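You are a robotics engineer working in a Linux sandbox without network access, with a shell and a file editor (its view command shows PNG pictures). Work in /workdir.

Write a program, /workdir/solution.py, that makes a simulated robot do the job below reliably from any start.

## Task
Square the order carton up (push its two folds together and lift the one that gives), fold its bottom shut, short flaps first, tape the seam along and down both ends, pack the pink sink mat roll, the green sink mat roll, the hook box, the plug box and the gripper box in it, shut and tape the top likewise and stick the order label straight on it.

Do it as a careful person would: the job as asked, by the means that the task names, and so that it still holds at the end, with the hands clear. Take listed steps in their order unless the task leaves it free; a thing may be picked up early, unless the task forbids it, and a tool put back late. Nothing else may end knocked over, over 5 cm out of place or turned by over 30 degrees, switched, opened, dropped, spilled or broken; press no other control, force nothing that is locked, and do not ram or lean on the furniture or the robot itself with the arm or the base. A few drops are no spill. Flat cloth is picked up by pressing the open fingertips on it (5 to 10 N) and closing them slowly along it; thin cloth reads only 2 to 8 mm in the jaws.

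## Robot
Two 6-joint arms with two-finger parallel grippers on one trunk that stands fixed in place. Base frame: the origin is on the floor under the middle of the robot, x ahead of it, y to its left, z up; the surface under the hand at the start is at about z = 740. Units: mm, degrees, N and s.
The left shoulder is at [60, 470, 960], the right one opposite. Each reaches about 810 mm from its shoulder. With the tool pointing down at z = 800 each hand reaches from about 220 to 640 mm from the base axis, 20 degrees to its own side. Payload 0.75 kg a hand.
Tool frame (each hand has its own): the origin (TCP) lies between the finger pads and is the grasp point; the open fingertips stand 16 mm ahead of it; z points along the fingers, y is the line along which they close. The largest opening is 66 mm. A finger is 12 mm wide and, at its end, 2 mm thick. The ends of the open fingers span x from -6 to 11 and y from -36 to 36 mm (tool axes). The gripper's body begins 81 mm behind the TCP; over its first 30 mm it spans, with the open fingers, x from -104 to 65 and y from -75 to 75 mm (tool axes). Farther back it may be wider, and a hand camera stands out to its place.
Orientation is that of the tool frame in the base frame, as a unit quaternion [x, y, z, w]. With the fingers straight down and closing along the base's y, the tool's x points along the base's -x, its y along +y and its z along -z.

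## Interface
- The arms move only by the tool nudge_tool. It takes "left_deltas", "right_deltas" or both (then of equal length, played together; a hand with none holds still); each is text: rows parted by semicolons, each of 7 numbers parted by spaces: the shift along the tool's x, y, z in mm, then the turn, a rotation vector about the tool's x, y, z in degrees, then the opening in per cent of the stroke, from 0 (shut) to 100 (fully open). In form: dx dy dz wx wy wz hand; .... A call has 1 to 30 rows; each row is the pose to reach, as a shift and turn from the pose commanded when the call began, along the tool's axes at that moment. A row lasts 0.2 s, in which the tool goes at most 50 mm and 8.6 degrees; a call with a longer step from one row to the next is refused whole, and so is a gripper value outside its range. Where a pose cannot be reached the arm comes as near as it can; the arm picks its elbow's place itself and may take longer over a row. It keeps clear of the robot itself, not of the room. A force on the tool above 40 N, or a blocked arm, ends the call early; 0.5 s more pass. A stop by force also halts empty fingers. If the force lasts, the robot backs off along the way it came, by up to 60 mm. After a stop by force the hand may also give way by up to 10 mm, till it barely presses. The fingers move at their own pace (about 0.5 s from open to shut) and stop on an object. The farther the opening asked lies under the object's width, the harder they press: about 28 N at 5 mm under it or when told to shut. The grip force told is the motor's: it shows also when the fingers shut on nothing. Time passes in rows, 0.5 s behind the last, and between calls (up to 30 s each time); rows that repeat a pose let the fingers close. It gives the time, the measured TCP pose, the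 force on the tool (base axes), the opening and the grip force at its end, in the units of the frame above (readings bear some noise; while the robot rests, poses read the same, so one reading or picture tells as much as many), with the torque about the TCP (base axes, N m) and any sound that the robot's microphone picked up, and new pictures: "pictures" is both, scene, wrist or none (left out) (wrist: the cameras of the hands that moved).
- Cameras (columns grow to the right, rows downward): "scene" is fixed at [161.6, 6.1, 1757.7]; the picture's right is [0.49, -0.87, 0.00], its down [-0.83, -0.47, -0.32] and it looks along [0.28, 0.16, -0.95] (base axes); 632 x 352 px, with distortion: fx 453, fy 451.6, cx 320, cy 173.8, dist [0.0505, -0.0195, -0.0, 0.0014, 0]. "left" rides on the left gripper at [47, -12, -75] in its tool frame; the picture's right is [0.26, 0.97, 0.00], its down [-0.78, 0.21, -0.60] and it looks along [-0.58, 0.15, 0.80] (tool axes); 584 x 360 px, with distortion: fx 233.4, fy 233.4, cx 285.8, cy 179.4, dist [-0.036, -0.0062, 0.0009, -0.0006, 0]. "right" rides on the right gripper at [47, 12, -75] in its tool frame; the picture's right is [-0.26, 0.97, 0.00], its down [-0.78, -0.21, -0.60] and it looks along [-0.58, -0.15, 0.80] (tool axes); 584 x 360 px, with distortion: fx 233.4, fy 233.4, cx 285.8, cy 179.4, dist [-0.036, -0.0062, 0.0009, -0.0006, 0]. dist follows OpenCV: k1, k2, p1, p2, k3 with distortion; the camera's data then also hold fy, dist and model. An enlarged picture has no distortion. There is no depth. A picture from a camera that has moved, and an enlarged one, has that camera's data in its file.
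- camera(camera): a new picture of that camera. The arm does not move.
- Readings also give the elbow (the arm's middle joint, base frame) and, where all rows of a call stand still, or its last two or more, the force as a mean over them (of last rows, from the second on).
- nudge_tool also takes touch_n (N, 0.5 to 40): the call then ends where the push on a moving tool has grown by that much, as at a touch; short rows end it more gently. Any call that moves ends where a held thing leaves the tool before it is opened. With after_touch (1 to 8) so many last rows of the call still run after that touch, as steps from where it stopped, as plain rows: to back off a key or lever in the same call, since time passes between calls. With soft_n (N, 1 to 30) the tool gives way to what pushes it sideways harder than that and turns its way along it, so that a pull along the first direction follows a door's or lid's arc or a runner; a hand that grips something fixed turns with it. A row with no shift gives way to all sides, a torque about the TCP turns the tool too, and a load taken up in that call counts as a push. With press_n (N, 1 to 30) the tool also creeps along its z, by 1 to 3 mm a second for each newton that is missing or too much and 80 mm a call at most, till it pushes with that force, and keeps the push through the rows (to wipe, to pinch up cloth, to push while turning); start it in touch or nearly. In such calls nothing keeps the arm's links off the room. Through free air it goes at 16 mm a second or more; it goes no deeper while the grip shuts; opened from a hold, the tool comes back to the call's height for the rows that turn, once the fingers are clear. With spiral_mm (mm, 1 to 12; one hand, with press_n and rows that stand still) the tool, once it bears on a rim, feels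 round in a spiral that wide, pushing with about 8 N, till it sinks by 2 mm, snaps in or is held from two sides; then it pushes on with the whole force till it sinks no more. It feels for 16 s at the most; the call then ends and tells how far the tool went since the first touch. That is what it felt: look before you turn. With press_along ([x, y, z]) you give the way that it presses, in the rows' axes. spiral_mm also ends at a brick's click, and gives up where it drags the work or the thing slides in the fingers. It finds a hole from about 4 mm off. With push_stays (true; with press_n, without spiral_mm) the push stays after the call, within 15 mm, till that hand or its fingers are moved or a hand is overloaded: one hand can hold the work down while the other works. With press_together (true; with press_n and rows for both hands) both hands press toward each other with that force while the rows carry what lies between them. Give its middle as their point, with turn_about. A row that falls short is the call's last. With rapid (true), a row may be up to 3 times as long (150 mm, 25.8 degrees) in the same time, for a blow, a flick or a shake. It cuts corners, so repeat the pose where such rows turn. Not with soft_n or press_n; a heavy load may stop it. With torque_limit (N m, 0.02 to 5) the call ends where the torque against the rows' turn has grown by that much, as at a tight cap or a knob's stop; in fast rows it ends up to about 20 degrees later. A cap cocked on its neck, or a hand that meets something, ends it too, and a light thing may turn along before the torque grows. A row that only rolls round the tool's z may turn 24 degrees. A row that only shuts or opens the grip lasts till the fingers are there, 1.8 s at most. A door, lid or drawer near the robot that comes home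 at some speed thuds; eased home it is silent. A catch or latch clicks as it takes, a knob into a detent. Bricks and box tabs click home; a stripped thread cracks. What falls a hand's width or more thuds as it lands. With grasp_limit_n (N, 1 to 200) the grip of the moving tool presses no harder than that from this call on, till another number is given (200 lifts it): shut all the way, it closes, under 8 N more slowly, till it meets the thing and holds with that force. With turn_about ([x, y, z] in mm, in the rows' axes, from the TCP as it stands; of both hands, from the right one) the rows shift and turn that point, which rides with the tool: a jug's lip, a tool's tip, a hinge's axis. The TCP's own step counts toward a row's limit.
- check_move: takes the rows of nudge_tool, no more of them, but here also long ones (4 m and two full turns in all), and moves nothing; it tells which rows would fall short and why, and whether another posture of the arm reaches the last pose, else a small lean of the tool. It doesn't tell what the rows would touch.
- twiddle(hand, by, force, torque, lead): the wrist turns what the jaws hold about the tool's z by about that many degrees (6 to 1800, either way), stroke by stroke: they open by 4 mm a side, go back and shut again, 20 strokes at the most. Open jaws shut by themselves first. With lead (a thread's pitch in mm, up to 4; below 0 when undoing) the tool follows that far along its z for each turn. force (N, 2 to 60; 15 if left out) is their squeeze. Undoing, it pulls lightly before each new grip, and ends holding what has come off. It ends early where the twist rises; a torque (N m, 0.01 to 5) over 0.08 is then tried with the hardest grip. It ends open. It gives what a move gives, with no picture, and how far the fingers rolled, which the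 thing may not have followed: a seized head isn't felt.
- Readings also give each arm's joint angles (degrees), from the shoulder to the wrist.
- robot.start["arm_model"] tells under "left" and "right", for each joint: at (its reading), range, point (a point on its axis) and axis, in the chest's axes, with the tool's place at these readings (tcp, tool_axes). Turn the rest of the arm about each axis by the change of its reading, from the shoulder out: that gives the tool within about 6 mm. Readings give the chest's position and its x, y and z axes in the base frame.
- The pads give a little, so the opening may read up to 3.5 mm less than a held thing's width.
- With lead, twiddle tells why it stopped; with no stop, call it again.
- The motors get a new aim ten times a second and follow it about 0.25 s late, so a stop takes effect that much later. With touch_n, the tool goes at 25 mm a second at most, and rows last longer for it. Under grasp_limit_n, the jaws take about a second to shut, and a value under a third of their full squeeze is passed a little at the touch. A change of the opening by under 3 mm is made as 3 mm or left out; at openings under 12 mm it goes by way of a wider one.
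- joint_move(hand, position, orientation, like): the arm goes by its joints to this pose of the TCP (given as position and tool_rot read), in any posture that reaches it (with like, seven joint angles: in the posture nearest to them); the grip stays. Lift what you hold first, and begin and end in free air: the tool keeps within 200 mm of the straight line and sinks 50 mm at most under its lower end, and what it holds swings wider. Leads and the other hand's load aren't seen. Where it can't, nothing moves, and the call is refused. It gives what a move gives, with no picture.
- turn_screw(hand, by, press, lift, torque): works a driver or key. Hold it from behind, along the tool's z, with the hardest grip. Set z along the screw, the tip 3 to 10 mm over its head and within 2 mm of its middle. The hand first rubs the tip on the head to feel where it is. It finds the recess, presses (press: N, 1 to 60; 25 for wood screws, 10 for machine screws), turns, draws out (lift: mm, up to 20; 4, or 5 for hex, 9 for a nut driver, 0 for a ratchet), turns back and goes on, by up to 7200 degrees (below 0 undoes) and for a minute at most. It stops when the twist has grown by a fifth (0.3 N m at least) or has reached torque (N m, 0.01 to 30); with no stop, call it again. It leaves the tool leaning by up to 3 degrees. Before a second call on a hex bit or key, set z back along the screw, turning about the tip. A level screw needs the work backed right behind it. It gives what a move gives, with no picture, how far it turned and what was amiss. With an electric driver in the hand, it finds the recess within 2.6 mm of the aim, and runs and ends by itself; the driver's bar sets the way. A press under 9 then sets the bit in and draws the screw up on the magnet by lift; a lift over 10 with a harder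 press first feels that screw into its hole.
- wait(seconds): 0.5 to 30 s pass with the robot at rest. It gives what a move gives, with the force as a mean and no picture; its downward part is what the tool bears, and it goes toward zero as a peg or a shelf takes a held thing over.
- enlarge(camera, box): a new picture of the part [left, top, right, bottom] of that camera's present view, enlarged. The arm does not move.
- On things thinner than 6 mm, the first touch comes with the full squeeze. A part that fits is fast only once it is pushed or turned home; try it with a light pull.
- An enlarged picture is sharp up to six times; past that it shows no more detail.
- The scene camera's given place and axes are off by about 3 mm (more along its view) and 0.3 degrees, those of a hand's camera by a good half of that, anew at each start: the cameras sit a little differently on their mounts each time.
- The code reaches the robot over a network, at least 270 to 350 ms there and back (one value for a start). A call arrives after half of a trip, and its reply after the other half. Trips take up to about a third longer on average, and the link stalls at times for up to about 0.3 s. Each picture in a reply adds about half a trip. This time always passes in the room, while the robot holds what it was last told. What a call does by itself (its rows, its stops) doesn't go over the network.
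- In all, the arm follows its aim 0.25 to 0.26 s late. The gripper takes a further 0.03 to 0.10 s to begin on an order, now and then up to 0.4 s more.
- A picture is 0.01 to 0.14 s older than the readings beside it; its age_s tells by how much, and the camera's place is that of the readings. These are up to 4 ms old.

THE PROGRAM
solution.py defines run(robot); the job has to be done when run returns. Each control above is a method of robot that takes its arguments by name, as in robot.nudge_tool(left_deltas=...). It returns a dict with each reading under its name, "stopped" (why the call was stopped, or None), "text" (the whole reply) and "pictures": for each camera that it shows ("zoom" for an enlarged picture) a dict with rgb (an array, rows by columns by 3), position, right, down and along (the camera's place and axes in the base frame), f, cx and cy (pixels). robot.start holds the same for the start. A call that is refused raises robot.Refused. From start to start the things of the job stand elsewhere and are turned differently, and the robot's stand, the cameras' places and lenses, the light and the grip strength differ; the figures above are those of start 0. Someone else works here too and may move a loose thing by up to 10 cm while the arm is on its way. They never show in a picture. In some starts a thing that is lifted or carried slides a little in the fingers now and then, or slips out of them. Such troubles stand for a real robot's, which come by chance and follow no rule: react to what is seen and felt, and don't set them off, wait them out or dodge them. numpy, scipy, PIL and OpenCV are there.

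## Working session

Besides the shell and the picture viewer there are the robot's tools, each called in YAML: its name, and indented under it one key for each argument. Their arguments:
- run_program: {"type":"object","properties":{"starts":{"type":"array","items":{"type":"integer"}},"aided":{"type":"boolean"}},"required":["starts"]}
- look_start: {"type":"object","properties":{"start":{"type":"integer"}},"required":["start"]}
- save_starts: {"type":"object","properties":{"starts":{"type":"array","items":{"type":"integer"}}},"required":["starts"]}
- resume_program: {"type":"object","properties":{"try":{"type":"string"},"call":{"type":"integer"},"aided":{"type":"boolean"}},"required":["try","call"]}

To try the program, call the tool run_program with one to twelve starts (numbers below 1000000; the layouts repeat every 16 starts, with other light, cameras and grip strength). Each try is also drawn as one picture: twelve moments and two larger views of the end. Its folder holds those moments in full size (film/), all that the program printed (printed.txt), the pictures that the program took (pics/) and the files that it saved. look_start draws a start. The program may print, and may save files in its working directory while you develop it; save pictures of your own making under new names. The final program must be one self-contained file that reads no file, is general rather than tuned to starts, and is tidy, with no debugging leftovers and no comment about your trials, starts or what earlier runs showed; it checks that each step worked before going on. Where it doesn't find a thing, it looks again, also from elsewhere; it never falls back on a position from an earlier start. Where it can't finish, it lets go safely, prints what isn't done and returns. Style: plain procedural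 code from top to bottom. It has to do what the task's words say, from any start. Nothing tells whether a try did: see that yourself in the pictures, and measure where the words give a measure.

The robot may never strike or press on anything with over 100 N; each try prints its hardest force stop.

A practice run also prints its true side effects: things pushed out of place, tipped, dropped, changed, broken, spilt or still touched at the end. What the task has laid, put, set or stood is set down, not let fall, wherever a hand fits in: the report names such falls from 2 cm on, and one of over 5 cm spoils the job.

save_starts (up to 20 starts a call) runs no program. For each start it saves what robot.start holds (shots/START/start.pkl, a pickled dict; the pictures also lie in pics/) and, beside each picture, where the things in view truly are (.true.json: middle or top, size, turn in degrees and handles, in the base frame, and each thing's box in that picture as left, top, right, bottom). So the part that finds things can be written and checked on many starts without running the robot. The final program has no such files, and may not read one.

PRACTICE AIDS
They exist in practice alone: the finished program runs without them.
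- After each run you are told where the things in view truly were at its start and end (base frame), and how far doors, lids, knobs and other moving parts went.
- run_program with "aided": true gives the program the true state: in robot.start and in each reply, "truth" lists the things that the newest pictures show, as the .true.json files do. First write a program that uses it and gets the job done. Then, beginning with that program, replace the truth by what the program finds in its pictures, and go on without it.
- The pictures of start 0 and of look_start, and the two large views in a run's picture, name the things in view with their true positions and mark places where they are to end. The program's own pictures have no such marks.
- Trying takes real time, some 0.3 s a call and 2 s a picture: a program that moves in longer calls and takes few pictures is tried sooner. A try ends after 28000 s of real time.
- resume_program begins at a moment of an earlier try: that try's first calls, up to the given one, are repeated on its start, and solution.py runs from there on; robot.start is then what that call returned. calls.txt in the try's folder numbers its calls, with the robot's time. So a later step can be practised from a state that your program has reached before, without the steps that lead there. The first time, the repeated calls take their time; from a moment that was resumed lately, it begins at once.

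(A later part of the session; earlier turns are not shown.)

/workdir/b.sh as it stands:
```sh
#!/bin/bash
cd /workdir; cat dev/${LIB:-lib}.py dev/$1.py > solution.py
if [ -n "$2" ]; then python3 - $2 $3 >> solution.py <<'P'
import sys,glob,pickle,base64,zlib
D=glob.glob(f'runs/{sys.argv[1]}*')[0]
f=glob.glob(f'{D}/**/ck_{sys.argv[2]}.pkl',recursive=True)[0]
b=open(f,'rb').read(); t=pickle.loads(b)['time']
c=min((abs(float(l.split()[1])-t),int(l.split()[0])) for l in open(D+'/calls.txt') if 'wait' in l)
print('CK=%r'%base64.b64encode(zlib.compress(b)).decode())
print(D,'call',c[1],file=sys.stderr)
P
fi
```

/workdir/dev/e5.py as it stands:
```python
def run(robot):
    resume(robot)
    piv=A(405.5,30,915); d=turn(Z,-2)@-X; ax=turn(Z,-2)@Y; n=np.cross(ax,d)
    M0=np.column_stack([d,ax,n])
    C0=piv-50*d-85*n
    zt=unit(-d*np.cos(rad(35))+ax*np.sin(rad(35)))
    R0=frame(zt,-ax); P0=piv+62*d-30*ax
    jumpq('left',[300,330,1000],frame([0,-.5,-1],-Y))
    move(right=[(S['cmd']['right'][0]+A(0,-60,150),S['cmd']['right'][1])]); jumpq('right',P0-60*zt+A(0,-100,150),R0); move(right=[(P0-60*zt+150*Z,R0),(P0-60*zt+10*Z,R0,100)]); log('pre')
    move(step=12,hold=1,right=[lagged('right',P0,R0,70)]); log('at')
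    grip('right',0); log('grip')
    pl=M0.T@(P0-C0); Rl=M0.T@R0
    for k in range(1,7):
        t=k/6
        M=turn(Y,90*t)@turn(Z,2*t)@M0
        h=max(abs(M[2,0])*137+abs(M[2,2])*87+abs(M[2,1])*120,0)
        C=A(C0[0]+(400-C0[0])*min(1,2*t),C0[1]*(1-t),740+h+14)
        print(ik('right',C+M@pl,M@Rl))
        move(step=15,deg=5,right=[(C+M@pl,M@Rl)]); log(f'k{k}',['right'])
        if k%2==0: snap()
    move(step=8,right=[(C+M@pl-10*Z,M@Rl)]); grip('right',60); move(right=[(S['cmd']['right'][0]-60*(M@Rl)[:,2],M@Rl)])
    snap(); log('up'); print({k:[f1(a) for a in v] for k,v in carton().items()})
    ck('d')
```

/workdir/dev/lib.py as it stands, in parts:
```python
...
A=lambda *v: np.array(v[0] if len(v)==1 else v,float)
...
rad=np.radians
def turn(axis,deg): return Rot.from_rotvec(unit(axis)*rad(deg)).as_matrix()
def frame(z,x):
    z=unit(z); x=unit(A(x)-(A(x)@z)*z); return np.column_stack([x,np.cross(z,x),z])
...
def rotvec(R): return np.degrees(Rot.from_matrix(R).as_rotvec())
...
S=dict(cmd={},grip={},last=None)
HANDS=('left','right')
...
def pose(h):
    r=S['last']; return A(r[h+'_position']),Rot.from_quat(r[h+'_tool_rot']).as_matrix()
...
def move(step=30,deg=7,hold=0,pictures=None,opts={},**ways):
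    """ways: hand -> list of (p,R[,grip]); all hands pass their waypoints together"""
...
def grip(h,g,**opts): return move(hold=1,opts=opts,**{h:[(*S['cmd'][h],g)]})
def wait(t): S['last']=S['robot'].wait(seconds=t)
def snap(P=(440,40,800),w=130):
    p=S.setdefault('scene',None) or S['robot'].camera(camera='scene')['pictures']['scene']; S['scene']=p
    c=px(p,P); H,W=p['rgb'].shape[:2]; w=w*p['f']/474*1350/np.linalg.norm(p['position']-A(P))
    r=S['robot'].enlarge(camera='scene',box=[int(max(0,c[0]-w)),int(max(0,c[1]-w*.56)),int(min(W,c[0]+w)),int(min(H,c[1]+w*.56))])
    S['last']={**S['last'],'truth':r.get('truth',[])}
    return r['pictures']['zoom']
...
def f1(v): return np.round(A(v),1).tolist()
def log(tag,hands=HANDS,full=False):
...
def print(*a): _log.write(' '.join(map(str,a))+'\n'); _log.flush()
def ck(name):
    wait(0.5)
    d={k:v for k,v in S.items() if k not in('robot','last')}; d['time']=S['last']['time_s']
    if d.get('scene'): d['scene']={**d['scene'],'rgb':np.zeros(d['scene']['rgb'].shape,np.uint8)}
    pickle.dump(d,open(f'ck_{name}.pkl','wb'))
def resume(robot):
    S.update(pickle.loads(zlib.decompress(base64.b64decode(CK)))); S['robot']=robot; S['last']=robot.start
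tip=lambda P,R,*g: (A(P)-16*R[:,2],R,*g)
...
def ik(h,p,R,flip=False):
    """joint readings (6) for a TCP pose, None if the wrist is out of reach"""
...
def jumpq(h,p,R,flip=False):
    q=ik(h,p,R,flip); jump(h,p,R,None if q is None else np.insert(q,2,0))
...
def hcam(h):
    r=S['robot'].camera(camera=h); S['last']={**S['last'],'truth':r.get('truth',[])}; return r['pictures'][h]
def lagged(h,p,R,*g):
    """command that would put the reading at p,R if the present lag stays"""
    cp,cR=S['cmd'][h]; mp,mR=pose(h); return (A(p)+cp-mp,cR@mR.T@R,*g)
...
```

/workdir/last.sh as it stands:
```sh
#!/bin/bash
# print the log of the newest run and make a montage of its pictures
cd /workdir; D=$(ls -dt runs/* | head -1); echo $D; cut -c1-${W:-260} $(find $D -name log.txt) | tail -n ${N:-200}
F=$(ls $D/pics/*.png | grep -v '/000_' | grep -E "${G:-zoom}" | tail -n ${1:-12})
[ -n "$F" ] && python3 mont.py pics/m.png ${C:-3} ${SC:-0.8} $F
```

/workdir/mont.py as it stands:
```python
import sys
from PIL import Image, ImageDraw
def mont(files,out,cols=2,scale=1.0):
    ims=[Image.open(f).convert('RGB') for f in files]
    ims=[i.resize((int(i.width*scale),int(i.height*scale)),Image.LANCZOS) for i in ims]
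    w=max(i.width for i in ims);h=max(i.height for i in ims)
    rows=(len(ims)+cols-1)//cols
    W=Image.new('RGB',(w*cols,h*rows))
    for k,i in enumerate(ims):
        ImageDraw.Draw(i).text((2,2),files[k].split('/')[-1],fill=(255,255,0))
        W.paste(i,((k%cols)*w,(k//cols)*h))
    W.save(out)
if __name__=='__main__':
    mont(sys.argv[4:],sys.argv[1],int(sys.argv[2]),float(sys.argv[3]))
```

```bash
cd /workdir; W=900 C=4 SC=0.6 ./last.sh
```

```text
runs/018_start15
pre t=103.2 | l p=[299, 330, 995] e=[-1, 0, -5] F=[2, 0, 0] w=65.9 | r p=[294, -34, 919] e=[2, -4, -6] F=[0, -1, 1] w=65.9 || babo=0 bato=0 bawa=86 frbo=1 frto=0 lebo=-0 leto=-0 lewa=94 in=[411, 18, 828],-92.0
at t=105.5 | l p=[299, 330, 994] e=[-1, 0, -6] F=[3, -1, 0] w=65.9 | r p=[337, 3, 912] e=[-3, -3, -9] F=[-2, -5, 2] w=46.0 || babo=0 bato=0 bawa=86 frbo=1 frto=0 lebo=-0 leto=-0 lewa=94 in=[411, 18, 828],-92.0
grip t=106.9 | l p=[298, 330, 994] e=[-2, 0, -6] F=[2, -1, 0] w=65.9 | r p=[337, 4, 912] e=[-4, -2, -9] F=[-2, -4, 3] w=2.3 || babo=1 bato=0 bawa=86 frbo=1 frto=0 lebo=-0 leto=-0 lewa=94 in=[411, 18, 829],-92.0
[  70.1601735    18.71942602  112.12658606 -121.69722998   42.29965463
   57.13493009]
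k1 t=109.0 | r p=[348, -5, 964] e=[-2, -2, -21] F=[0, 1, -4] w=2.3 || babo=-5 bato=0 bawa=92 frbo=1 frto=2 lebo=-0 leto=-0 lewa=88 in=[406, 21, 860],-92.0
[ 65.54944426  10.94758365 104.94773604 -86.82449348  25.29855997
  26.70504642]
k2 t=110.7 | r p=[361, -10, 1007] e=[-2, -2, -22] F=[0, 0, -3] w=2.7 || babo=-7 bato=0 bawa=94 frbo=1 frto=3 lebo=-0 leto=-0 lewa=86 in=[398, 21, 889],-93.0
[ 59.42524899   9.76817475  94.71345476 -30.58871206  25.64964095
 -23.32971694]
k3 t=112.8 | r p=[381, -16, 1033] e=[0, -2, -21] F=[0, 1, -2] w=3.1 || babo=-9 bato=0 bawa=96 frbo=1 lebo=-0 lewa=84 ribo=-0 riwa=84 in=[394, 23, 908],-94.0
[ 50.87665414  15.52246367  80.83706822   3.21428195  39.37634891
 -50.24248912]
k4 t=114.4 | r p=[419, -22, 1049] e=[2, -3, -8] F=[-3, -4, 0] w=3.1 || babo=-10 bato=0 bawa=96 frbo=1 lebo=-0 lewa=84 ribo=-0 rito=1 riwa=84
[ 43.42267565  25.46321547  65.83441577  18.84079685  55.70593055
 -57.33772114]
k5 t=116.6 | r p=[463, -30, 1051] e=[10, -6, 11] F=[0, -3, 9] w=3.5 || babo=-12 bato=0 bawa=97 frbo=1 lebo=-0 lewa=83 ribo=-0 riwa=83 in=[427, 18, 932],-94.0
[ 37.44419431  39.12616942  48.70078628  28.69995594  71.49323047
 -56.78708348]
k6 t=118.2 | r p=[484, -32, 996] e=[-1, -2, -7] F=[-7, -6, 1] w=2.3 || babo=-0 bato=-0 bawa=99 frbo=1 lebo=-0 lewa=81 ribo=0 riwa=81 in=[400, 23, 921],-90.0
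up t=123.1 | l p=[298, 331, 995] e=[-2, 1, -5] F=[1, 0, -1] w=65.9 | r p=[485, -62, 1018] e=[0, 2, -24] F=[6, 4, 0] w=39.4 || babo=0 bato=1 bawa=99 frbo=1 lebo=-0 ribo=0 rito=0 riwa=81 in=[400, 23, 921],-90.0
{'back bottom flap': [[485.0, -5.0, 927.0], [0.0, -1.0, 0.0], [485.0, -5.0, 970.0]], 'right bottom flap': [[399.0, -113.0, 923.0], [-1.0, 0.2, 0.0], [399.0, -113.0, 966.0]], 'front bottom flap': [[314.0, 23.0, 927.0], [0.0, 1.0, 0.0], [314.0, 23.0, 970.0]], 'left bottom flap': [[400.0, 131.0, 923.0], [1.0, -0.2, 0.0], [400.0, 131.0, 966.0]], 'back top flap': [[485.0, -5.0, 826.0], [0.0, 1.0, 0.0], [484.0, -5.0, 783.0]], 'right top flap': [[399.0, -113.0, 830.0], [1.0, -0.2, 0.0], [399.0, -113.0, 787.0]]}
```

View /workdir/pics/m.png

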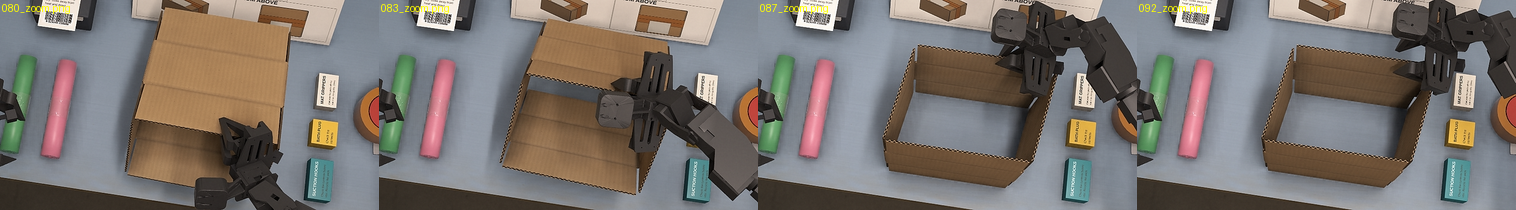

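```bash
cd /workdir
cat > dev/e6.py <<'E'
def run(robot):
    resume(robot)
    C=A(400,9,923)
    def push(th,r,lean,out=0):
        return {h:[tip(C+A(0,s*(122-r*np.sin(rad(th))+out*np.cos(rad(th))),6+r*np.cos(rad(th))+out*np.sin(rad(th))),turn(X,-s*lean)@frame(-Z,-s*Y),40)] for h,s in(('left',1),('right',-1))}
    w=push(0,60,70,60)
    move(right=[(A(450,-200,1100),S['cmd']['right'][1])])
    for h in HANDS: jumpq(h,w[h][0][0]+A(0,0,60)+80*Y*(1 if h=='left' else -1),w[h][0][1])
    move(**w)
    print(S['last']['left_joint angles'],S['last']['right_joint angles'])
    lean=lambda th: np.interp(th,[0,90,135],[70,50,20])
    def go(ths,out=0,step=8):
        W=[push(th,60,lean(th),out) for th in ths]
        move(step=step,hold=1,**{h:[w[h][0] for w in W] for h in HANDS})
    for top in (90,112,135):
        for th in np.linspace(top-45 if top>90 else 0,top,4): go([th],-3); log(f'th{th}')
        snap()
        go(np.linspace(top,10,6)[1:],8,12); log('rel')
        wait(5); log('rel')
        snap()
    ck('e')
E
./b.sh e6 018 d
```

```text
runs/018_start15 call 72
```

resume_program:
  try: "018_start15"
  call: 72
  aided: true

```text
start 15: the program ran to its end; ended at 188 s after 29 calls; force stops 1, the hardest at 40 N; side effects: none; picture: runs/019_start15/film.png
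truly, at the start (base frame, mm): sink mat roll middle [410.0, 310.0, 760.0], turned 0.0 degrees; order carton inside top [395.0, 120.0, 828.0], turned -90.0 degrees; sink mat roll middle [410.0, 385.0, 760.0], turned 0.0 degrees; hook box middle [345.0, -230.0, 757.0], turned 0.0 degrees; plug box middle [440.0, -230.0, 757.0], turned 0.0 degrees; gripper box middle [530.0, -230.0, 755.0], turned 0.0 degrees; order label middle [620.0, 330.0, 815.0], turned -90.0 degrees; order carton left bottom flap middle [350.0, 155.0, 749.0], turned to 0.0 degrees (shut 90.0, open 0.0); order carton back bottom flap middle [346.0, -50.0, 752.0], turned to 0.0 degrees (shut 90.0, open 0.0); order carton left wall middle [440.0, 155.0, 749.0], turned to 2.0 degrees (shut 90.0, open 0.0); order carton front bottom flap middle [346.0, 120.0, 742.0], turned to 0.0 degrees (shut 90.0, open 0.0); order carton back wall middle [440.0, -50.0, 752.0], turned to 178.0 degrees (shut 90.0, open 0.0); order carton left top flap middle [530.0, 155.0, 749.0], turned to 0.0 degrees (shut 90.0, open 0.0); order carton back top flap middle [534.0, -50.0, 752.0], turned to 0.0 degrees (shut 90.0, open 0.0); order carton front top flap middle [534.0, 120.0, 742.0], turned to 0.0 degrees (shut 90.0, open 0.0); label feeder middle [646.0, 330.0, 777.0], turned -90.0 degrees
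truly, at the end (base frame, mm): order carton middle [315.0, -32.0, 876.0], turned -36.0 degrees; sink mat roll middle [413.0, 302.0, 760.0], turned 0.0 degrees; order carton inside top [367.0, 38.0, 921.0], turned -36.0 degrees; sink mat roll middle [410.0, 385.0, 760.0], turned 0.0 degrees; hook box middle [345.0, -230.0, 757.0], turned 0.0 degrees; plug box middle [440.0, -230.0, 757.0], turned 0.0 degrees; gripper box middle [530.0, -230.0, 755.0], turned 0.0 degrees; order label middle [620.0, 330.0, 815.0], turned -90.0 degrees; order carton left bottom flap middle [297.0, 78.0, 966.0], turned to 0.8 degrees (shut 90.0, open 0.0); order carton right bottom flap middle [490.0, -67.0, 966.0], turned to 1.0 degrees (shut 90.0, open 0.0); order carton front bottom flap middle [315.0, -33.0, 970.0], turned to -1.4 degrees (shut 90.0, open 0.0); order carton back bottom flap middle [472.0, 44.0, 970.0], turned to -1.2 degrees (shut 90.0, open 0.0); order carton left wall middle [296.0, 79.0, 876.0], turned to 61.5 degrees (shut 90.0, open 0.0); order carton right wall middle [491.0, -67.0, 876.0], turned to 61.5 degrees (shut 90.0, open 0.0); order carton back wall middle [472.0, 43.0, 876.0], turned to 118.5 degrees (shut 90.0, open 0.0); order carton left top flap middle [296.0, 79.0, 787.0], turned to -0.0 degrees (shut 90.0, open 0.0)
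truly, parts that move: order carton left bottom flap turns from 90 (shut) to 0 (open) degrees: 0 at the start, 0 to 9.1 on the way, 0.8 at the end; order carton back bottom flap turns from 90 (shut) to 0 (open) degrees: 0 at the start, -11.6 to 1.6 on the way, -1.2 at the end; order carton left wall turns from 90 (shut) to 0 (open) degrees: 2 at the start, 2 to 94 on the way, 61.5 at the end; order carton front bottom flap turns from 90 (shut) to 0 (open) degrees: 0 at the start, -6.6 to 1.2 on the way, -1.4 at the end; order carton back wall turns from 90 (shut) to 0 (open) degrees: 178 at the start, 86 to 178 on the way, 118.5 at the end; order carton left top flap turns from 90 (shut) to 0 (open) degrees: 0 at the start, 0 to 0 on the way, -0 at the end; order carton back top flap turns from 90 (shut) to 0 (open) degrees: 0 at the start, -0.3 to 0.9 on the way, 0.9 at the end; order carton front top flap turns from 90 (shut) to 0 (open) degrees: 0 at the start, 0 to 0 on the way, 0 at the end
```

```bash
cd /workdir; C=3 SC=0.6 ./last.sh
```

```text
runs/019_start15
[12.5, 9.9, 0.0, 117.7, 80.3, 68.1, 57.0] [15.2, 10.8, 0.0, 116.5, 81.4, 66.2, 57.8]
th0.0 t=135.6 | l p=[399, 150, 985] e=[-1, 7, -9] F=[-3, 4, -1] w=26.1 | r p=[400, -131, 986] e=[0, -6, -9] F=[-3, -4, 2] w=26.5 || babo=-0 bawa=100 frbo=1 lebo=2 leto=-0 lewa=80 ribo=3 rito=1 riwa=80 in=[394, 21, 921],-82.0
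th30.0 t=137.4 | l p=[399, 118, 978] e=[-1, 5, -9] F=[-5, 4, 0] w=25.7 | r p=[400, -100, 978] e=[0, -5, -9] F=[-3, -4, 1] w=26.5 || babo=-1 bawa=133 frbo=-1 lebo=4 leto=-0 lewa=47 ribo=4 rito=1 riwa=47 in=[372, 64, 921],-48.0
th60.0 t=139.2 | l p=[399, 96, 956] e=[-1, 6, -9] F=[-3, 3, 0] w=26.1 | r p=[400, -80, 956] e=[0, -7, -9] F=[-3, -4, 0] w=26.5 || babo=-1 bawa=147 frbo=-1 lebo=3 leto=-0 lewa=33 ribo=3 rito=1 riwa=33 in=[356, 77, 921],-33.0
th90.0 t=141.0 | l p=[401, 83, 948] e=[1, 0, 12] F=[-6, 5, 14] w=26.5 | r p=[404, -70, 939] e=[4, -5, 2] F=[-3, -4, 7] w=26.1 || babo=-1 bawa=148 frbo=-1 lebo=3 leto=-0 lewa=32 ribo=1 rito=1 riwa=32 in=[353, 75, 921],-28.0
rel t=144.7 | l p=[400, 142, 983] e=[0, -1, -13] F=[5, -3, -2] w=26.1 | r p=[399, -124, 981] e=[-1, 1, -14] F=[5, 2, -1] w=26.5 || babo=-1 bawa=117 frbo=-1 lebo=1 leto=-0 lewa=63 ribo=1 riwa=63 in=[368, 40, 921],-37.0
rel t=150.5 | l p=[400, 143, 983] e=[0, 0, -13] F=[4, -2, -1] w=26.1 | r p=[399, -125, 982] e=[-1, 1, -14] F=[4, 2, -1] w=26.5 || babo=-1 bawa=117 frbo=-1 lebo=1 leto=-0 lewa=63 ribo=1 riwa=63 in=[368, 40, 921],-37.0
th67.0 t=153.9 | l p=[402, 91, 964] e=[2, 3, 5] F=[-4, 6, 10] w=26.1 | r p=[409, -77, 966] e=[9, -7, 7] F=[-2, -6, 10] w=26.5 || babo=-2 bawa=141 frbo=-2 lebo=2 leto=-0 lewa=39 ribo=2 riwa=39 in=[356, 63, 921],-27.0
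th82.0 t=155.4 | l p=[404, 84, 964] e=[4, 0, 20] F=[-6, 7, 19] w=26.5 | r p=[411, -71, 959] e=[11, -6, 15] F=[-1, -6, 13] w=26.5 || babo=-2 bawa=145 frbo=-3 lebo=3 leto=-0 lewa=35 ribo=4 riwa=35 in=[356, 67, 921],-26.0
th97.0 t=156.9 | l p=[404, 79, 964] e=[4, -4, 34] F=[-6, 7, 26] w=26.5 | r p=[412, -69, 950] e=[12, -4, 20] F=[-1, -4, 15] w=26.5 || babo=-4 bawa=147 frbo=-3 lebo=5 lewa=33 ribo=5 rito=1 riwa=33 in=[356, 69, 921],-25.0
th112.0 t=158.5 | l p=[403, 75, 963] e=[3, -11, 46] F=[-12, 9, 31] w=26.9 | r p=[412, -69, 940] e=[12, -1, 23] F=[-4, -5, 18] w=26.5 || babo=-7 bawa=149 frbo=-6 lebo=8 lewa=31 ribo=3 rito=1 riwa=31 in=[356, 70, 921],-25.0
rel t=162.2 | l p=[398, 142, 982] e=[-2, -1, -14] F=[4, -3, -1] w=26.1 | r p=[399, -123, 983] e=[-1, 2, -13] F=[4, 3, -1] w=26.5 || babo=-1 bawa=119 frbo=-1 lebo=1 leto=-0 lewa=61 ribo=0 riwa=61 in=[366, 36, 921],-35.0
rel t=168.0 | l p=[398, 143, 982] e=[-2, -1, -14] F=[4, -2, -1] w=26.1 | r p=[399, -124, 983] e=[-1, 1, -13] F=[4, 2, -1] w=26.5 || babo=-1 bawa=119 frbo=-1 lebo=1 leto=-0 lewa=61 ribo=0 riwa=61 in=[366, 36, 921],-35.0
th90.0 t=171.8 | l p=[405, 80, 965] e=[5, -3, 29] F=[-7, 6, 22] w=26.5 | r p=[414, -75, 946] e=[14, -9, 10] F=[0, -6, 11] w=26.5 || babo=-4 bawa=145 frbo=-2 lebo=3 lewa=35 ribo=2 rito=0 riwa=35 in=[357, 63, 921],-25.0
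th105.0 t=173.2 | l p=[404, 76, 964] e=[4, -8, 41] F=[-9, 9, 30] w=27.3 | r p=[415, -72, 940] e=[15, -6, 17] F=[-2, -6, 15] w=26.5 || babo=-6 bawa=147 frbo=-4 lebo=6 lewa=33 ribo=3 rito=0 riwa=33 in=[357, 65, 921],-24.0
th120.0 t=174.6 | l p=[404, 75, 964] e=[4, -14, 54] F=[-12, 11, 35] w=27.7 | r p=[415, -71, 940] e=[15, 0, 30] F=[-3, -7, 21] w=26.5 || babo=-8 bawa=147 frbo=-7 lebo=9 lewa=33 ribo=6 rito=0 riwa=33 in=[357, 66, 921],-24.0
STOP stopped in row 3 (left hand): the force on the tool passed its limit at 40 N (the readings are from after the stop); the commanded pose is now the measured one
th135.0 t=175.9 | l p=[403, 73, 964] e=[0, 0, 0] F=[3, -1, 2] w=26.9 | r p=[416, -69, 940] e=[0, 0, 0] F=[3, 4, 3] w=26.5 || babo=-8 bawa=149 frbo=-6 lebo=8 lewa=31 ribo=3 rito=0 riwa=31 in=[358, 68, 921],-24.0
rel t=180.6 | l p=[399, 143, 993] e=[-1, -1, -2] F=[2, -2, -1] w=26.1 | r p=[398, -124, 992] e=[-2, 1, -4] F=[5, 2, -2] w=26.5 || babo=-1 bawa=118 frbo=-1 lebo=1 leto=-0 lewa=62 ribo=1 riwa=62 in=[367, 38, 921],-36.0
rel t=186.4 | l p=[399, 143, 994] e=[-1, 0, -2] F=[2, -1, -1] w=26.1 | r p=[397, -124, 992] e=[-3, 1, -3] F=[4, 2, -1] w=26.5 || babo=-1 bawa=118 frbo=-1 lebo=1 leto=-0 lewa=62 ribo=1 riwa=62 in=[367, 38, 921],-36.0
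```

View /workdir/pics/m.png

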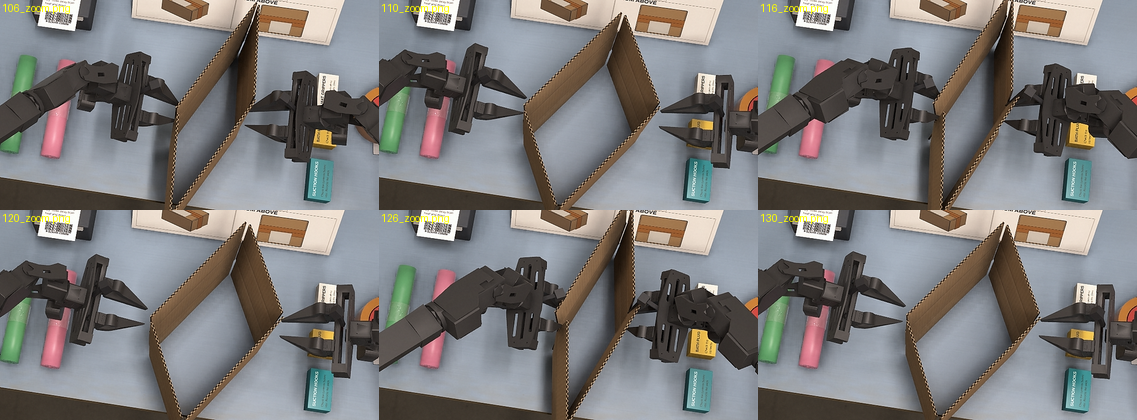

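```bash
cd /workdir
python3 - <<'E'
s=open('dev/e5.py').read()
s=s[:s.index("    move(step=8,right=[(C+M@pl-10*Z")]
s=s.replace("        print(ik('right',C+M@pl,M@Rl))\n","").replace("        if k%2==0: snap()\n","").replace("; log(f'k{k}',['right'])","")
s+='''    move(step=8,right=[(C+M@pl-10*Z,M@Rl)]); snap(); log('up'); ck('d')
    C=A(400,-5,923)
    def push(th,r,lean,x,out=0,s=1):
        return tip(C+A(x,s*(122-r*np.sin(rad(th))+out*np.cos(rad(th))),6+r*np.cos(rad(th))+out*np.sin(rad(th))),turn(X,-s*lean)@frame(-Z,-s*Y),0)
    w=push(0,60,60,60,70)
    move(left=[(w[0]+A(0,40,40),w[1],0),w])
    lean=lambda th: np.interp(th,[0,90,135],[60,45,20])
    xx=lambda th: np.interp(th,[0,30,70],[62,55,0])
    def go(ths,out=0,step=8): move(step=step,hold=1,left=[push(th,55,lean(th),xx(th),out) for th in ths])
    for top in (90,112,135):
        for th in np.linspace(top-30 if top>90 else 0,top,3 if top>90 else 7): go([th],0); log(f'th{th}')
        snap()
        go(np.linspace(top,20,6)[1:],8,12); log('rel')
        wait(5); log('rel')
        snap()
    ck('e')
'''
open('dev/e7.py','w').write(s)
E
./b.sh e7 010 c
```

```text
runs/010_start15 call 52
```

resume_program:
  try: "010_start15"
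  call: 52
  aided: true

```text
start 15: the program ran to its end; ended at 180 s after 42 calls; force stops 0; side effects: order carton left bottom is still touched; order carton back bottom is still touched; picture: runs/020_start15/film.png
truly, at the start (base frame, mm): sink mat roll middle [410.0, 310.0, 760.0], turned 0.0 degrees; order carton inside top [395.0, 120.0, 828.0], turned -90.0 degrees; sink mat roll middle [410.0, 385.0, 760.0], turned 0.0 degrees; hook box middle [345.0, -230.0, 757.0], turned 0.0 degrees; plug box middle [440.0, -230.0, 757.0], turned 0.0 degrees; gripper box middle [530.0, -230.0, 755.0], turned 0.0 degrees; order label middle [620.0, 330.0, 815.0], turned -90.0 degrees; order carton left bottom flap middle [350.0, 155.0, 749.0], turned to 0.0 degrees (shut 90.0, open 0.0); order carton back bottom flap middle [346.0, -50.0, 752.0], turned to 0.0 degrees (shut 90.0, open 0.0); order carton left wall middle [440.0, 155.0, 749.0], turned to 2.0 degrees (shut 90.0, open 0.0); order carton front bottom flap middle [346.0, 120.0, 742.0], turned to 0.0 degrees (shut 90.0, open 0.0); order carton back wall middle [440.0, -50.0, 752.0], turned to 178.0 degrees (shut 90.0, open 0.0); order carton left top flap middle [530.0, 155.0, 749.0], turned to 0.0 degrees (shut 90.0, open 0.0); order carton back top flap middle [534.0, -50.0, 752.0], turned to 0.0 degrees (shut 90.0, open 0.0); order carton front top flap middle [534.0, 120.0, 742.0], turned to 0.0 degrees (shut 90.0, open 0.0); label feeder middle [646.0, 330.0, 777.0], turned -90.0 degrees
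truly, at the end (base frame, mm): order carton middle [328.0, -65.0, 877.0], turned -91.0 degrees; sink mat roll middle [413.0, 302.0, 760.0], turned 0.0 degrees; order carton inside top [415.0, -67.0, 921.0], turned -91.0 degrees; sink mat roll middle [410.0, 385.0, 760.0], turned 0.0 degrees; hook box middle [349.0, -251.0, 757.0], turned -7.0 degrees; plug box middle [440.0, -230.0, 757.0], turned 0.0 degrees; gripper box middle [530.0, -230.0, 755.0], turned 0.0 degrees; order label middle [620.0, 330.0, 815.0], turned -90.0 degrees; order carton back bottom flap middle [492.0, -8.0, 970.0], turned to -0.3 degrees (shut 90.0, open 0.0); order carton left bottom flap middle [413.0, 84.0, 967.0], turned to 2.0 degrees (shut 90.0, open 0.0); order carton left wall middle [412.0, 85.0, 877.0], turned to 110.8 degrees (shut 90.0, open 0.0); order carton back wall middle [492.0, -8.0, 876.0], turned to 69.2 degrees (shut 90.0, open 0.0); order carton right bottom flap middle [408.0, -158.0, 967.0], turned to 0.0 degrees (shut 90.0, open 0.0); order carton front bottom flap middle [329.0, -65.0, 971.0], turned to 1.2 degrees (shut 90.0, open 0.0); order carton right wall middle [408.0, -158.0, 877.0], turned to 110.8 degrees (shut 90.0, open 0.0); order carton left top flap middle [412.0, 85.0, 787.0], turned to -0.2 degrees (shut 90.0, open 0.0)
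truly, parts that move: order carton left bottom flap turns from 90 (shut) to 0 (open) degrees: 0 at the start, 0 to 6 on the way, 2 at the end; order carton back bottom flap turns from 90 (shut) to 0 (open) degrees: 0 at the start, -13.1 to 1.3 on the way, -0.3 at the end; order carton left wall turns from 90 (shut) to 0 (open) degrees: 2 at the start, 2 to 124.7 on the way, 110.8 at the end; order carton front bottom flap turns from 90 (shut) to 0 (open) degrees: 0 at the start, 0 to 1.2 on the way, 1.2 at the end; order carton back wall turns from 90 (shut) to 0 (open) degrees: 178 at the start, 55.3 to 178 on the way, 69.2 at the end; order carton left top flap turns from 90 (shut) to 0 (open) degrees: 0 at the start, -0.2 to 0 on the way, -0.2 at the end; order carton back top flap turns from 90 (shut) to 0 (open) degrees: 0 at the start, 0 to 1.7 on the way, 1.4 at the end; order carton front top flap turns from 90 (shut) to 0 (open) degrees: 0 at the start, 0 to 0 on the way, 0 at the end
```

```bash
cd /workdir; C=4 SC=0.6 ./last.sh
```

```text
runs/020_start15
pre t=103.2 | l p=[299, 330, 995] e=[-1, 0, -5] F=[3, -1, -1] w=65.9 | r p=[294, -34, 919] e=[1, -4, -6] F=[1, -1, 2] w=65.9 || babo=0 bato=0 bawa=86 frbo=1 lebo=-0 leto=-0 lewa=94 ribo=-0 rito=1 riwa=94
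at t=105.5 | l p=[298, 330, 994] e=[-2, 0, -6] F=[2, 0, 0] w=65.9 | r p=[337, 3, 912] e=[-4, -3, -9] F=[-2, -4, 3] w=46.0 || babo=0 bato=0 bawa=86 frbo=1 lebo=-0 leto=-0 lewa=94 ribo=-0 rito=1 riwa=94
grip t=106.9 | l p=[298, 330, 994] e=[-2, 0, -6] F=[2, -1, 0] w=65.9 | r p=[338, 4, 912] e=[-3, -1, -8] F=[-2, -4, 3] w=2.3 || babo=1 bato=0 bawa=86 frbo=1 lebo=-0 leto=-0 lewa=94 ribo=-0 rito=1 riwa=94
up t=118.3 | l p=[298, 330, 994] e=[-2, 0, -6] F=[2, 0, 0] w=65.9 | r p=[489, -33, 995] e=[4, -3, 2] F=[4, 1, 12] w=2.3 || babo=-0 bato=0 bawa=100 frbo=1 lebo=-0 lewa=80 ribo=0 riwa=80 in=[405, 25, 921],-90.0
th0.0 t=125.6 | l p=[462, 138, 981] e=[0, 8, -11] F=[-6, 5, 0] w=0.0 | r p=[489, -33, 995] e=[4, -3, 2] F=[3, 0, 10] w=2.3 || babo=-0 bawa=90 frbo=1 lebo=2 leto=-0 lewa=90 ribo=0 riwa=90 in=[402, -7, 921],-90.0
th15.0 t=127.0 | l p=[458, 123, 980] e=[-1, 7, -10] F=[-6, 4, 0] w=0.0 | r p=[489, -33, 995] e=[4, -3, 2] F=[3, -1, 10] w=2.3 || babo=-0 bawa=71 frbo=1 lebo=6 leto=-0 lewa=109 ribo=0 riwa=109 in=[412, -62, 922],-90.0
th30.0 t=128.4 | l p=[454, 111, 975] e=[-1, 9, -11] F=[-7, 8, 0] w=0.0 | r p=[491, -34, 994] e=[6, -4, 2] F=[1, 0, 8] w=2.3 || babo=-1 bawa=61 frbo=1 lebo=6 leto=-0 lewa=119 ribo=0 riwa=119 in=[424, -88, 921],-91.0
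th45.0 t=130.3 | l p=[436, 94, 960] e=[2, 3, -18] F=[5, -1, -2] w=0.0 | r p=[492, -35, 995] e=[7, -5, 2] F=[1, -2, 8] w=2.3 || babo=-1 bawa=55 frbo=1 lebo=4 leto=-0 lewa=125 ribo=0 riwa=125 in=[434, -103, 921],-91.0
th60.0 t=132.1 | l p=[414, 84, 950] e=[0, 2, -17] F=[4, -2, -2] w=0.0 | r p=[492, -35, 995] e=[7, -5, 2] F=[1, -2, 9] w=2.3 || babo=-0 bawa=57 frbo=1 lebo=2 leto=-0 lewa=123 ribo=0 riwa=123 in=[431, -99, 921],-91.0
th75.0 t=133.7 | l p=[401, 79, 937] e=[1, 3, -17] F=[4, -2, -1] w=0.0 | r p=[492, -35, 995] e=[7, -5, 2] F=[0, -2, 9] w=2.3 || babo=-0 bawa=58 frbo=1 lebo=2 leto=-0 lewa=122 ribo=0 riwa=122 in=[430, -97, 921],-91.0
th90.0 t=135.2 | l p=[401, 79, 935] e=[1, 5, -5] F=[-3, 5, 4] w=0.0 | r p=[492, -35, 995] e=[7, -5, 2] F=[1, -2, 9] w=2.3 || babo=-0 bato=2 bawa=58 frbo=1 lebo=2 leto=-0 lewa=122 ribo=0 in=[429, -96, 921],-91.0
rel t=138.7 | l p=[456, 120, 984] e=[-2, 1, -8] F=[-2, 0, 1] w=0.0 | r p=[492, -35, 995] e=[7, -5, 2] F=[0, -2, 9] w=2.3 || babo=-0 bawa=68 frbo=1 lebo=2 leto=-0 lewa=112 ribo=0 riwa=112 in=[416, -69, 921],-91.0
rel t=144.6 | l p=[456, 120, 983] e=[-2, 1, -9] F=[-1, 1, 1] w=0.0 | r p=[492, -35, 995] e=[7, -5, 2] F=[0, -2, 8] w=2.3 || babo=-0 bawa=69 frbo=1 lebo=2 leto=-0 lewa=111 ribo=0 riwa=111 in=[416, -68, 921],-91.0
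th82.0 t=148.2 | l p=[406, 81, 935] e=[6, 7, -13] F=[4, 0, 2] w=0.0 | r p=[491, -35, 994] e=[6, -5, 1] F=[0, -3, 9] w=2.3 || babo=-0 bato=2 bawa=58 frbo=1 lebo=2 leto=-0 lewa=122 ribo=0 in=[430, -97, 921],-91.0
th97.0 t=149.7 | l p=[399, 78, 925] e=[-1, 5, -9] F=[-4, 4, 1] w=0.0 | r p=[491, -35, 994] e=[6, -5, 1] F=[1, -2, 8] w=2.3 || babo=-0 bato=2 bawa=58 frbo=1 lebo=2 leto=-0 lewa=122 ribo=0 in=[429, -96, 921],-91.0
th112.0 t=151.3 | l p=[399, 80, 914] e=[-1, 6, -8] F=[-6, 6, 0] w=0.0 | r p=[491, -35, 994] e=[6, -5, 1] F=[0, -2, 8] w=2.3 || babo=-0 bato=2 bawa=59 frbo=1 lebo=2 leto=-0 lewa=121 ribo=0 in=[428, -93, 921],-91.0
rel t=155.2 | l p=[454, 121, 981] e=[-4, 2, -11] F=[-6, 3, 0] w=0.0 | r p=[491, -35, 994] e=[6, -5, 1] F=[0, -3, 8] w=2.3 || babo=0 bawa=70 frbo=1 lebo=2 leto=-0 lewa=110 ribo=0 riwa=110 in=[415, -64, 922],-91.0
rel t=161.0 | l p=[454, 121, 982] e=[-3, 2, -10] F=[-5, 3, 0] w=0.0 | r p=[491, -35, 994] e=[6, -5, 1] F=[0, -2, 8] w=2.3 || babo=0 bawa=70 frbo=1 lebo=2 leto=-0 lewa=110 ribo=0 riwa=110 in=[415, -64, 922],-91.0
th105.0 t=165.2 | l p=[415, 85, 935] e=[15, 11, 8] F=[-2, 9, 13] w=0.0 | r p=[491, -35, 994] e=[6, -5, 1] F=[1, -2, 9] w=2.3 || babo=-0 bato=2 bawa=57 frbo=1 lebo=2 leto=-0 lewa=123 ribo=0 in=[431, -100, 921],-91.0
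th120.0 t=166.6 | l p=[414, 83, 936] e=[14, 6, 20] F=[-4, 10, 20] w=0.0 | r p=[491, -35, 994] e=[6, -5, 1] F=[1, -2, 8] w=2.3 || babo=-0 bato=2 bawa=56 frbo=1 lebo=3 leto=-0 lewa=124 ribo=0 in=[432, -101, 921],-91.0
th135.0 t=168.0 | l p=[412, 82, 936] e=[12, -2, 31] F=[-6, 8, 23] w=0.0 | r p=[492, -35, 994] e=[6, -5, 1] F=[2, -2, 8] w=2.3 || babo=-0 bato=1 bawa=56 frbo=1 lebo=4 leto=-0 lewa=124 ribo=0 in=[432, -101, 921],-91.0
rel t=172.3 | l p=[454, 121, 981] e=[-4, 2, -11] F=[-5, 3, 0] w=0.0 | r p=[491, -35, 994] e=[6, -5, 1] F=[0, -3, 8] w=2.3 || babo=-0 bawa=69 frbo=1 lebo=2 leto=-0 lewa=111 ribo=0 riwa=111 in=[415, -67, 921],-91.0
rel t=178.2 | l p=[454, 121, 982] e=[-3, 2, -10] F=[-4, 3, 0] w=0.0 | r p=[491, -35, 994] e=[6, -5, 1] F=[0, -2, 8] w=2.3 || babo=-0 bawa=69 frbo=1 lebo=2 leto=-0 lewa=111 ribo=0 riwa=111 in=[415, -67, 921],-91.0
```

View /workdir/pics/m.png

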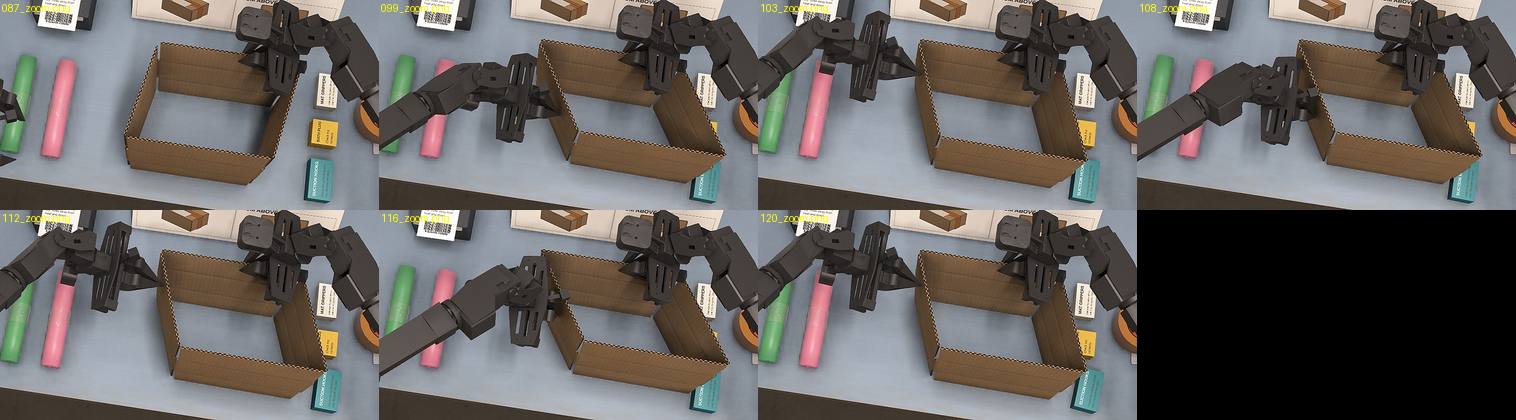

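```bash
cd /workdir
cat > dev/e8.py <<'E'
def run(robot):
    resume(robot)
    H=A(404,117,923)
    def pinch(al,b=25,r=62,x=15,g=0):
        M=turn(X,al); R=M@turn(Y,-b)@frame(-Z,-X)
        return H+M@A(x,0,r),R,g
    p,R,_=pinch(0)
    move(left=[(p+A(-20,60,90),R,100),(p+A(-20,10,70),R,100)]); log('pre')
    move(step=12,hold=1,left=[lagged('left',p+8*Y,R,100)]); log('at')
    grip('left',0); log('grip')
    for al in (0,15,30,40):
        print(ik('left',*pinch(al)[:2]))
        move(step=8,deg=4,hold=1,left=[lagged('left',*pinch(al))]); log(f'al{al}'); print('   ',f1(rotvec(pose('left')[1].T@S['cmd']['left'][1])),S['last']['left_wrist_torque'])
    snap(); hcam('left')
    ck('e')
    p,R=S['cmd']['left']
    move(step=8,hold=3,left=[(p,R,100)]); log('open'); snap()
    move(step=12,hold=1,left=[(p-50*R[:,2],R,100)]); wait(2); log('out'); snap()
    ck('f')
E
./b.sh e8 020 d
```

```text
runs/020_start15 call 67
```

resume_program:
  try: "020_start15"
  call: 67
  aided: true

```text
start 15: the program ran to its end; ended at 146 s after 16 calls; force stops 0; side effects: order carton left bottom is still touched; order carton back bottom is still touched; order carton front bottom is still touched; picture: runs/021_start15/film.png
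truly, at the start (base frame, mm): sink mat roll middle [410.0, 310.0, 760.0], turned 0.0 degrees; order carton inside top [395.0, 120.0, 828.0], turned -90.0 degrees; sink mat roll middle [410.0, 385.0, 760.0], turned 0.0 degrees; hook box middle [345.0, -230.0, 757.0], turned 0.0 degrees; plug box middle [440.0, -230.0, 757.0], turned 0.0 degrees; gripper box middle [530.0, -230.0, 755.0], turned 0.0 degrees; order label middle [620.0, 330.0, 815.0], turned -90.0 degrees; order carton left bottom flap middle [350.0, 155.0, 749.0], turned to 0.0 degrees (shut 90.0, open 0.0); order carton back bottom flap middle [346.0, -50.0, 752.0], turned to 0.0 degrees (shut 90.0, open 0.0); order carton left wall middle [440.0, 155.0, 749.0], turned to 2.0 degrees (shut 90.0, open 0.0); order carton front bottom flap middle [346.0, 120.0, 742.0], turned to 0.0 degrees (shut 90.0, open 0.0); order carton back wall middle [440.0, -50.0, 752.0], turned to 178.0 degrees (shut 90.0, open 0.0); order carton left top flap middle [530.0, 155.0, 749.0], turned to 0.0 degrees (shut 90.0, open 0.0); order carton back top flap middle [534.0, -50.0, 752.0], turned to 0.0 degrees (shut 90.0, open 0.0); order carton front top flap middle [534.0, 120.0, 742.0], turned to 0.0 degrees (shut 90.0, open 0.0); label feeder middle [646.0, 330.0, 777.0], turned -90.0 degrees
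truly, at the end (base frame, mm): order carton middle [316.0, -9.0, 876.0], turned -90.0 degrees; sink mat roll middle [413.0, 302.0, 760.0], turned 0.0 degrees; order carton inside top [403.0, -10.0, 921.0], turned -90.0 degrees; sink mat roll middle [410.0, 385.0, 760.0], turned 0.0 degrees; hook box middle [345.0, -230.0, 757.0], turned 0.0 degrees; plug box middle [440.0, -230.0, 757.0], turned 0.0 degrees; gripper box middle [530.0, -230.0, 755.0], turned 0.0 degrees; order label middle [620.0, 330.0, 815.0], turned -90.0 degrees; order carton back bottom flap middle [490.0, -6.0, 970.0], turned to -0.4 degrees (shut 90.0, open 0.0); order carton left bottom flap middle [404.0, 98.0, 963.0], turned to 21.4 degrees (shut 90.0, open 0.0); order carton left wall middle [403.0, 114.0, 876.0], turned to 91.3 degrees (shut 90.0, open 0.0); order carton front bottom flap middle [315.0, -9.0, 970.0], turned to -1.9 degrees (shut 90.0, open 0.0); order carton back wall middle [490.0, -6.0, 876.0], turned to 88.7 degrees (shut 90.0, open 0.0); order carton right bottom flap middle [402.0, -130.0, 966.0], turned to 0.0 degrees (shut 90.0, open 0.0); order carton right wall middle [403.0, -130.0, 876.0], turned to 91.3 degrees (shut 90.0, open 0.0); order carton left top flap middle [403.0, 114.0, 787.0], turned to -0.2 degrees (shut 90.0, open 0.0)
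truly, parts that move: order carton left bottom flap turns from 90 (shut) to 0 (open) degrees: 0 at the start, 0 to 40.2 on the way, 21.4 at the end; order carton back bottom flap turns from 90 (shut) to 0 (open) degrees: 0 at the start, -13.1 to 1.3 on the way, -0.4 at the end; order carton left wall turns from 90 (shut) to 0 (open) degrees: 2 at the start, 2 to 94.2 on the way, 91.3 at the end; order carton front bottom flap turns from 90 (shut) to 0 (open) degrees: 0 at the start, -1.9 to 1.2 on the way, -1.9 at the end; order carton back wall turns from 90 (shut) to 0 (open) degrees: 178 at the start, 85.8 to 178 on the way, 88.7 at the end; order carton left top flap turns from 90 (shut) to 0 (open) degrees: 0 at the start, -0.2 to 0 on the way, -0.2 at the end; order carton back top flap turns from 90 (shut) to 0 (open) degrees: 0 at the start, 0 to 2.7 on the way, 1.5 at the end; order carton front top flap turns from 90 (shut) to 0 (open) degrees: 0 at the start, 0 to 0 on the way, 0 at the end
```

```bash
cd /workdir; G="zoom|left" C=4 SC=0.6 ./last.sh
```

```text
runs/021_start15
pre t=124.4 | l p=[397, 130, 1045] e=[-2, 2, -10] F=[-3, 5, -1] w=65.9 | r p=[489, -33, 995] e=[4, -3, 2] F=[2, 0, 11] w=2.3 || babo=-0 bato=0 bawa=100 frbo=1 lebo=-0 lewa=80 ribo=0 rito=0 riwa=80 in=[405, 25, 921],-90.0
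at t=126.6 | l p=[418, 121, 990] e=[-3, -2, -5] F=[-1, 0, 2] w=65.9 | r p=[489, -33, 995] e=[4, -3, 2] F=[4, -1, 10] w=2.3 || babo=-0 bato=0 bawa=100 frbo=1 lebo=-0 leto=-0 lewa=80 ribo=0 riwa=80 in=[405, 25, 921],-90.0
grip t=128.2 | l p=[419, 122, 989] e=[-2, 0, -6] F=[-1, 1, 2] w=2.3 | r p=[489, -33, 994] e=[4, -3, 2] F=[2, 0, 10] w=2.3 || babo=-0 bato=1 bawa=91 frbo=1 lebo=1 leto=-0 lewa=89 ribo=0 riwa=89 in=[402, -3, 921],-90.0
[ 52.12020504  18.8043702   82.51093513 -21.71067826  64.38819559
  59.12525154]
al0 t=129.4 | l p=[420, 122, 988] e=[-2, 4, -3] F=[-5, 6, 4] w=2.3 | r p=[490, -33, 994] e=[5, -3, 2] F=[3, 1, 8] w=2.3 || babo=-0 bato=2 bawa=91 frbo=1 lebo=1 leto=-0 lewa=89 ribo=0 riwa=89 in=[404, -4, 921],-90.0
    [0.6, -0.5, -0.4] [0.02, 0.18, -0.06]
[ 56.56410633  29.67112686  66.74730736 -29.101639    82.25611515
  56.88618401]
al15 t=131.3 | l p=[421, 103, 985] e=[0, 6, -1] F=[-6, 9, 6] w=2.3 | r p=[491, -34, 995] e=[6, -3, 2] F=[3, 0, 8] w=2.3 || babo=0 bato=3 bawa=89 frbo=1 lebo=16 leto=-0 lewa=91 ribo=0 riwa=91 in=[405, -8, 921],-90.0
    [0.7, -0.5, 0.3] [-0.01, 0.3, 0.08]
[ 59.94085995  43.03392533  47.97257286 -36.95404575  99.59640662
  50.26243905]
al30 t=133.1 | l p=[422, 86, 977] e=[4, 7, -1] F=[-5, 10, 4] w=2.3 | r p=[491, -33, 995] e=[6, -3, 2] F=[2, 0, 8] w=2.3 || babo=0 bato=3 bawa=89 frbo=1 lebo=31 leto=-0 lewa=91 ribo=0 riwa=91 in=[405, -8, 921],-90.0
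    [1.0, -0.4, 0.4] [-0.06, 0.04, -0.16]
[ 61.66231455  54.82750276  30.40152851 -44.24128503 111.64237899
  41.70931582]
al40 t=134.8 | l p=[422, 77, 970] e=[7, 6, -2] F=[-2, 8, 4] w=2.3 | r p=[490, -33, 995] e=[5, -3, 2] F=[1, -1, 10] w=2.3 || babo=-0 bato=2 bawa=89 frbo=1 lebo=40 leto=-0 lewa=91 ribo=0 riwa=91 in=[403, -9, 921],-90.0
    [0.7, -0.3, 0.4] [-0.06, 0.07, -0.15]
open t=139.1 | l p=[418, 74, 961] e=[3, 3, -11] F=[1, 0, 2] w=65.9 | r p=[490, -33, 995] e=[4, -3, 2] F=[1, -1, 9] w=2.3 || babo=-0 bawa=89 frbo=1 lebo=23 leto=-0 lewa=91 ribo=0 riwa=91 in=[403, -9, 921],-90.0
out t=143.6 | l p=[413, 67, 972] e=[19, 25, -35] F=[-1, 5, 0] w=65.9 | r p=[489, -33, 995] e=[4, -3, 2] F=[-1, -3, 8] w=2.3 || babo=-0 bawa=89 frbo=-2 lebo=21 leto=-0 lewa=91 ribo=0 riwa=91 in=[403, -10, 921],-90.0
```

View /workdir/pics/m.png

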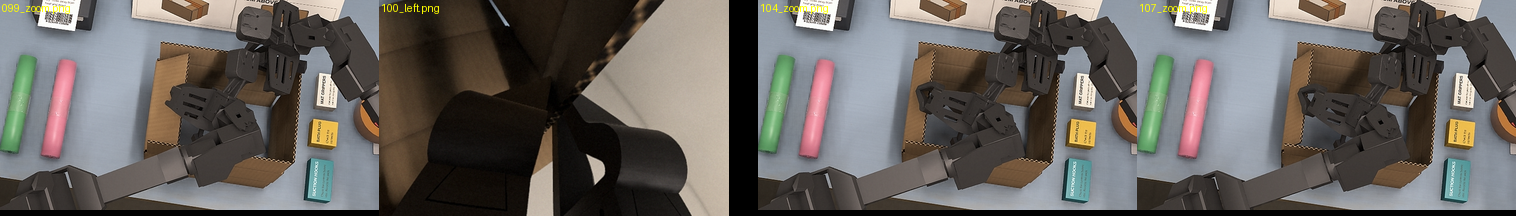

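```bash
cd /workdir
cat > dev/e9.py <<'E'
def run(robot):
    resume(robot)
    C=A(403,-8,923)
    def push(th,r,lean,x=0,out=0,s=1):
        return tip(C+A(x,s*(122-r*np.sin(rad(th))+out*np.cos(rad(th))),6+r*np.cos(rad(th))+out*np.sin(rad(th))),turn(X,-s*lean)@frame(-Z,-s*Y),0)
    S['cmd']['left']=pose('left'); p,R=pose('left')
    move(left=[(p+A(-20,10,40),turn(X,-15)@R),(p+A(-20,50,90),turn(X,-40)@R)]); log('up')
    w=push(20,60,60,0,40)
    move(left=[(w[0]+A(0,40,70),w[1],0),w]); log('pre')
    lean=lambda th: np.interp(th,[0,90,135],[60,45,20])
    def go(ths,out=0,step=8): move(step=step,hold=1,left=[push(th,55,lean(th),0,out) for th in ths])
    for top in (90,112,135):
        for th in np.linspace(top-30 if top>90 else 30,top,3): go([th],0); log(f'th{th}')
        snap()
        go(np.linspace(top,30,6)[1:],8,12); log('rel')
        wait(8); log('rel')
    snap()
    ck('g')
E
./b.sh e9 021 f
```

```text
runs/021_start15 call 83
```

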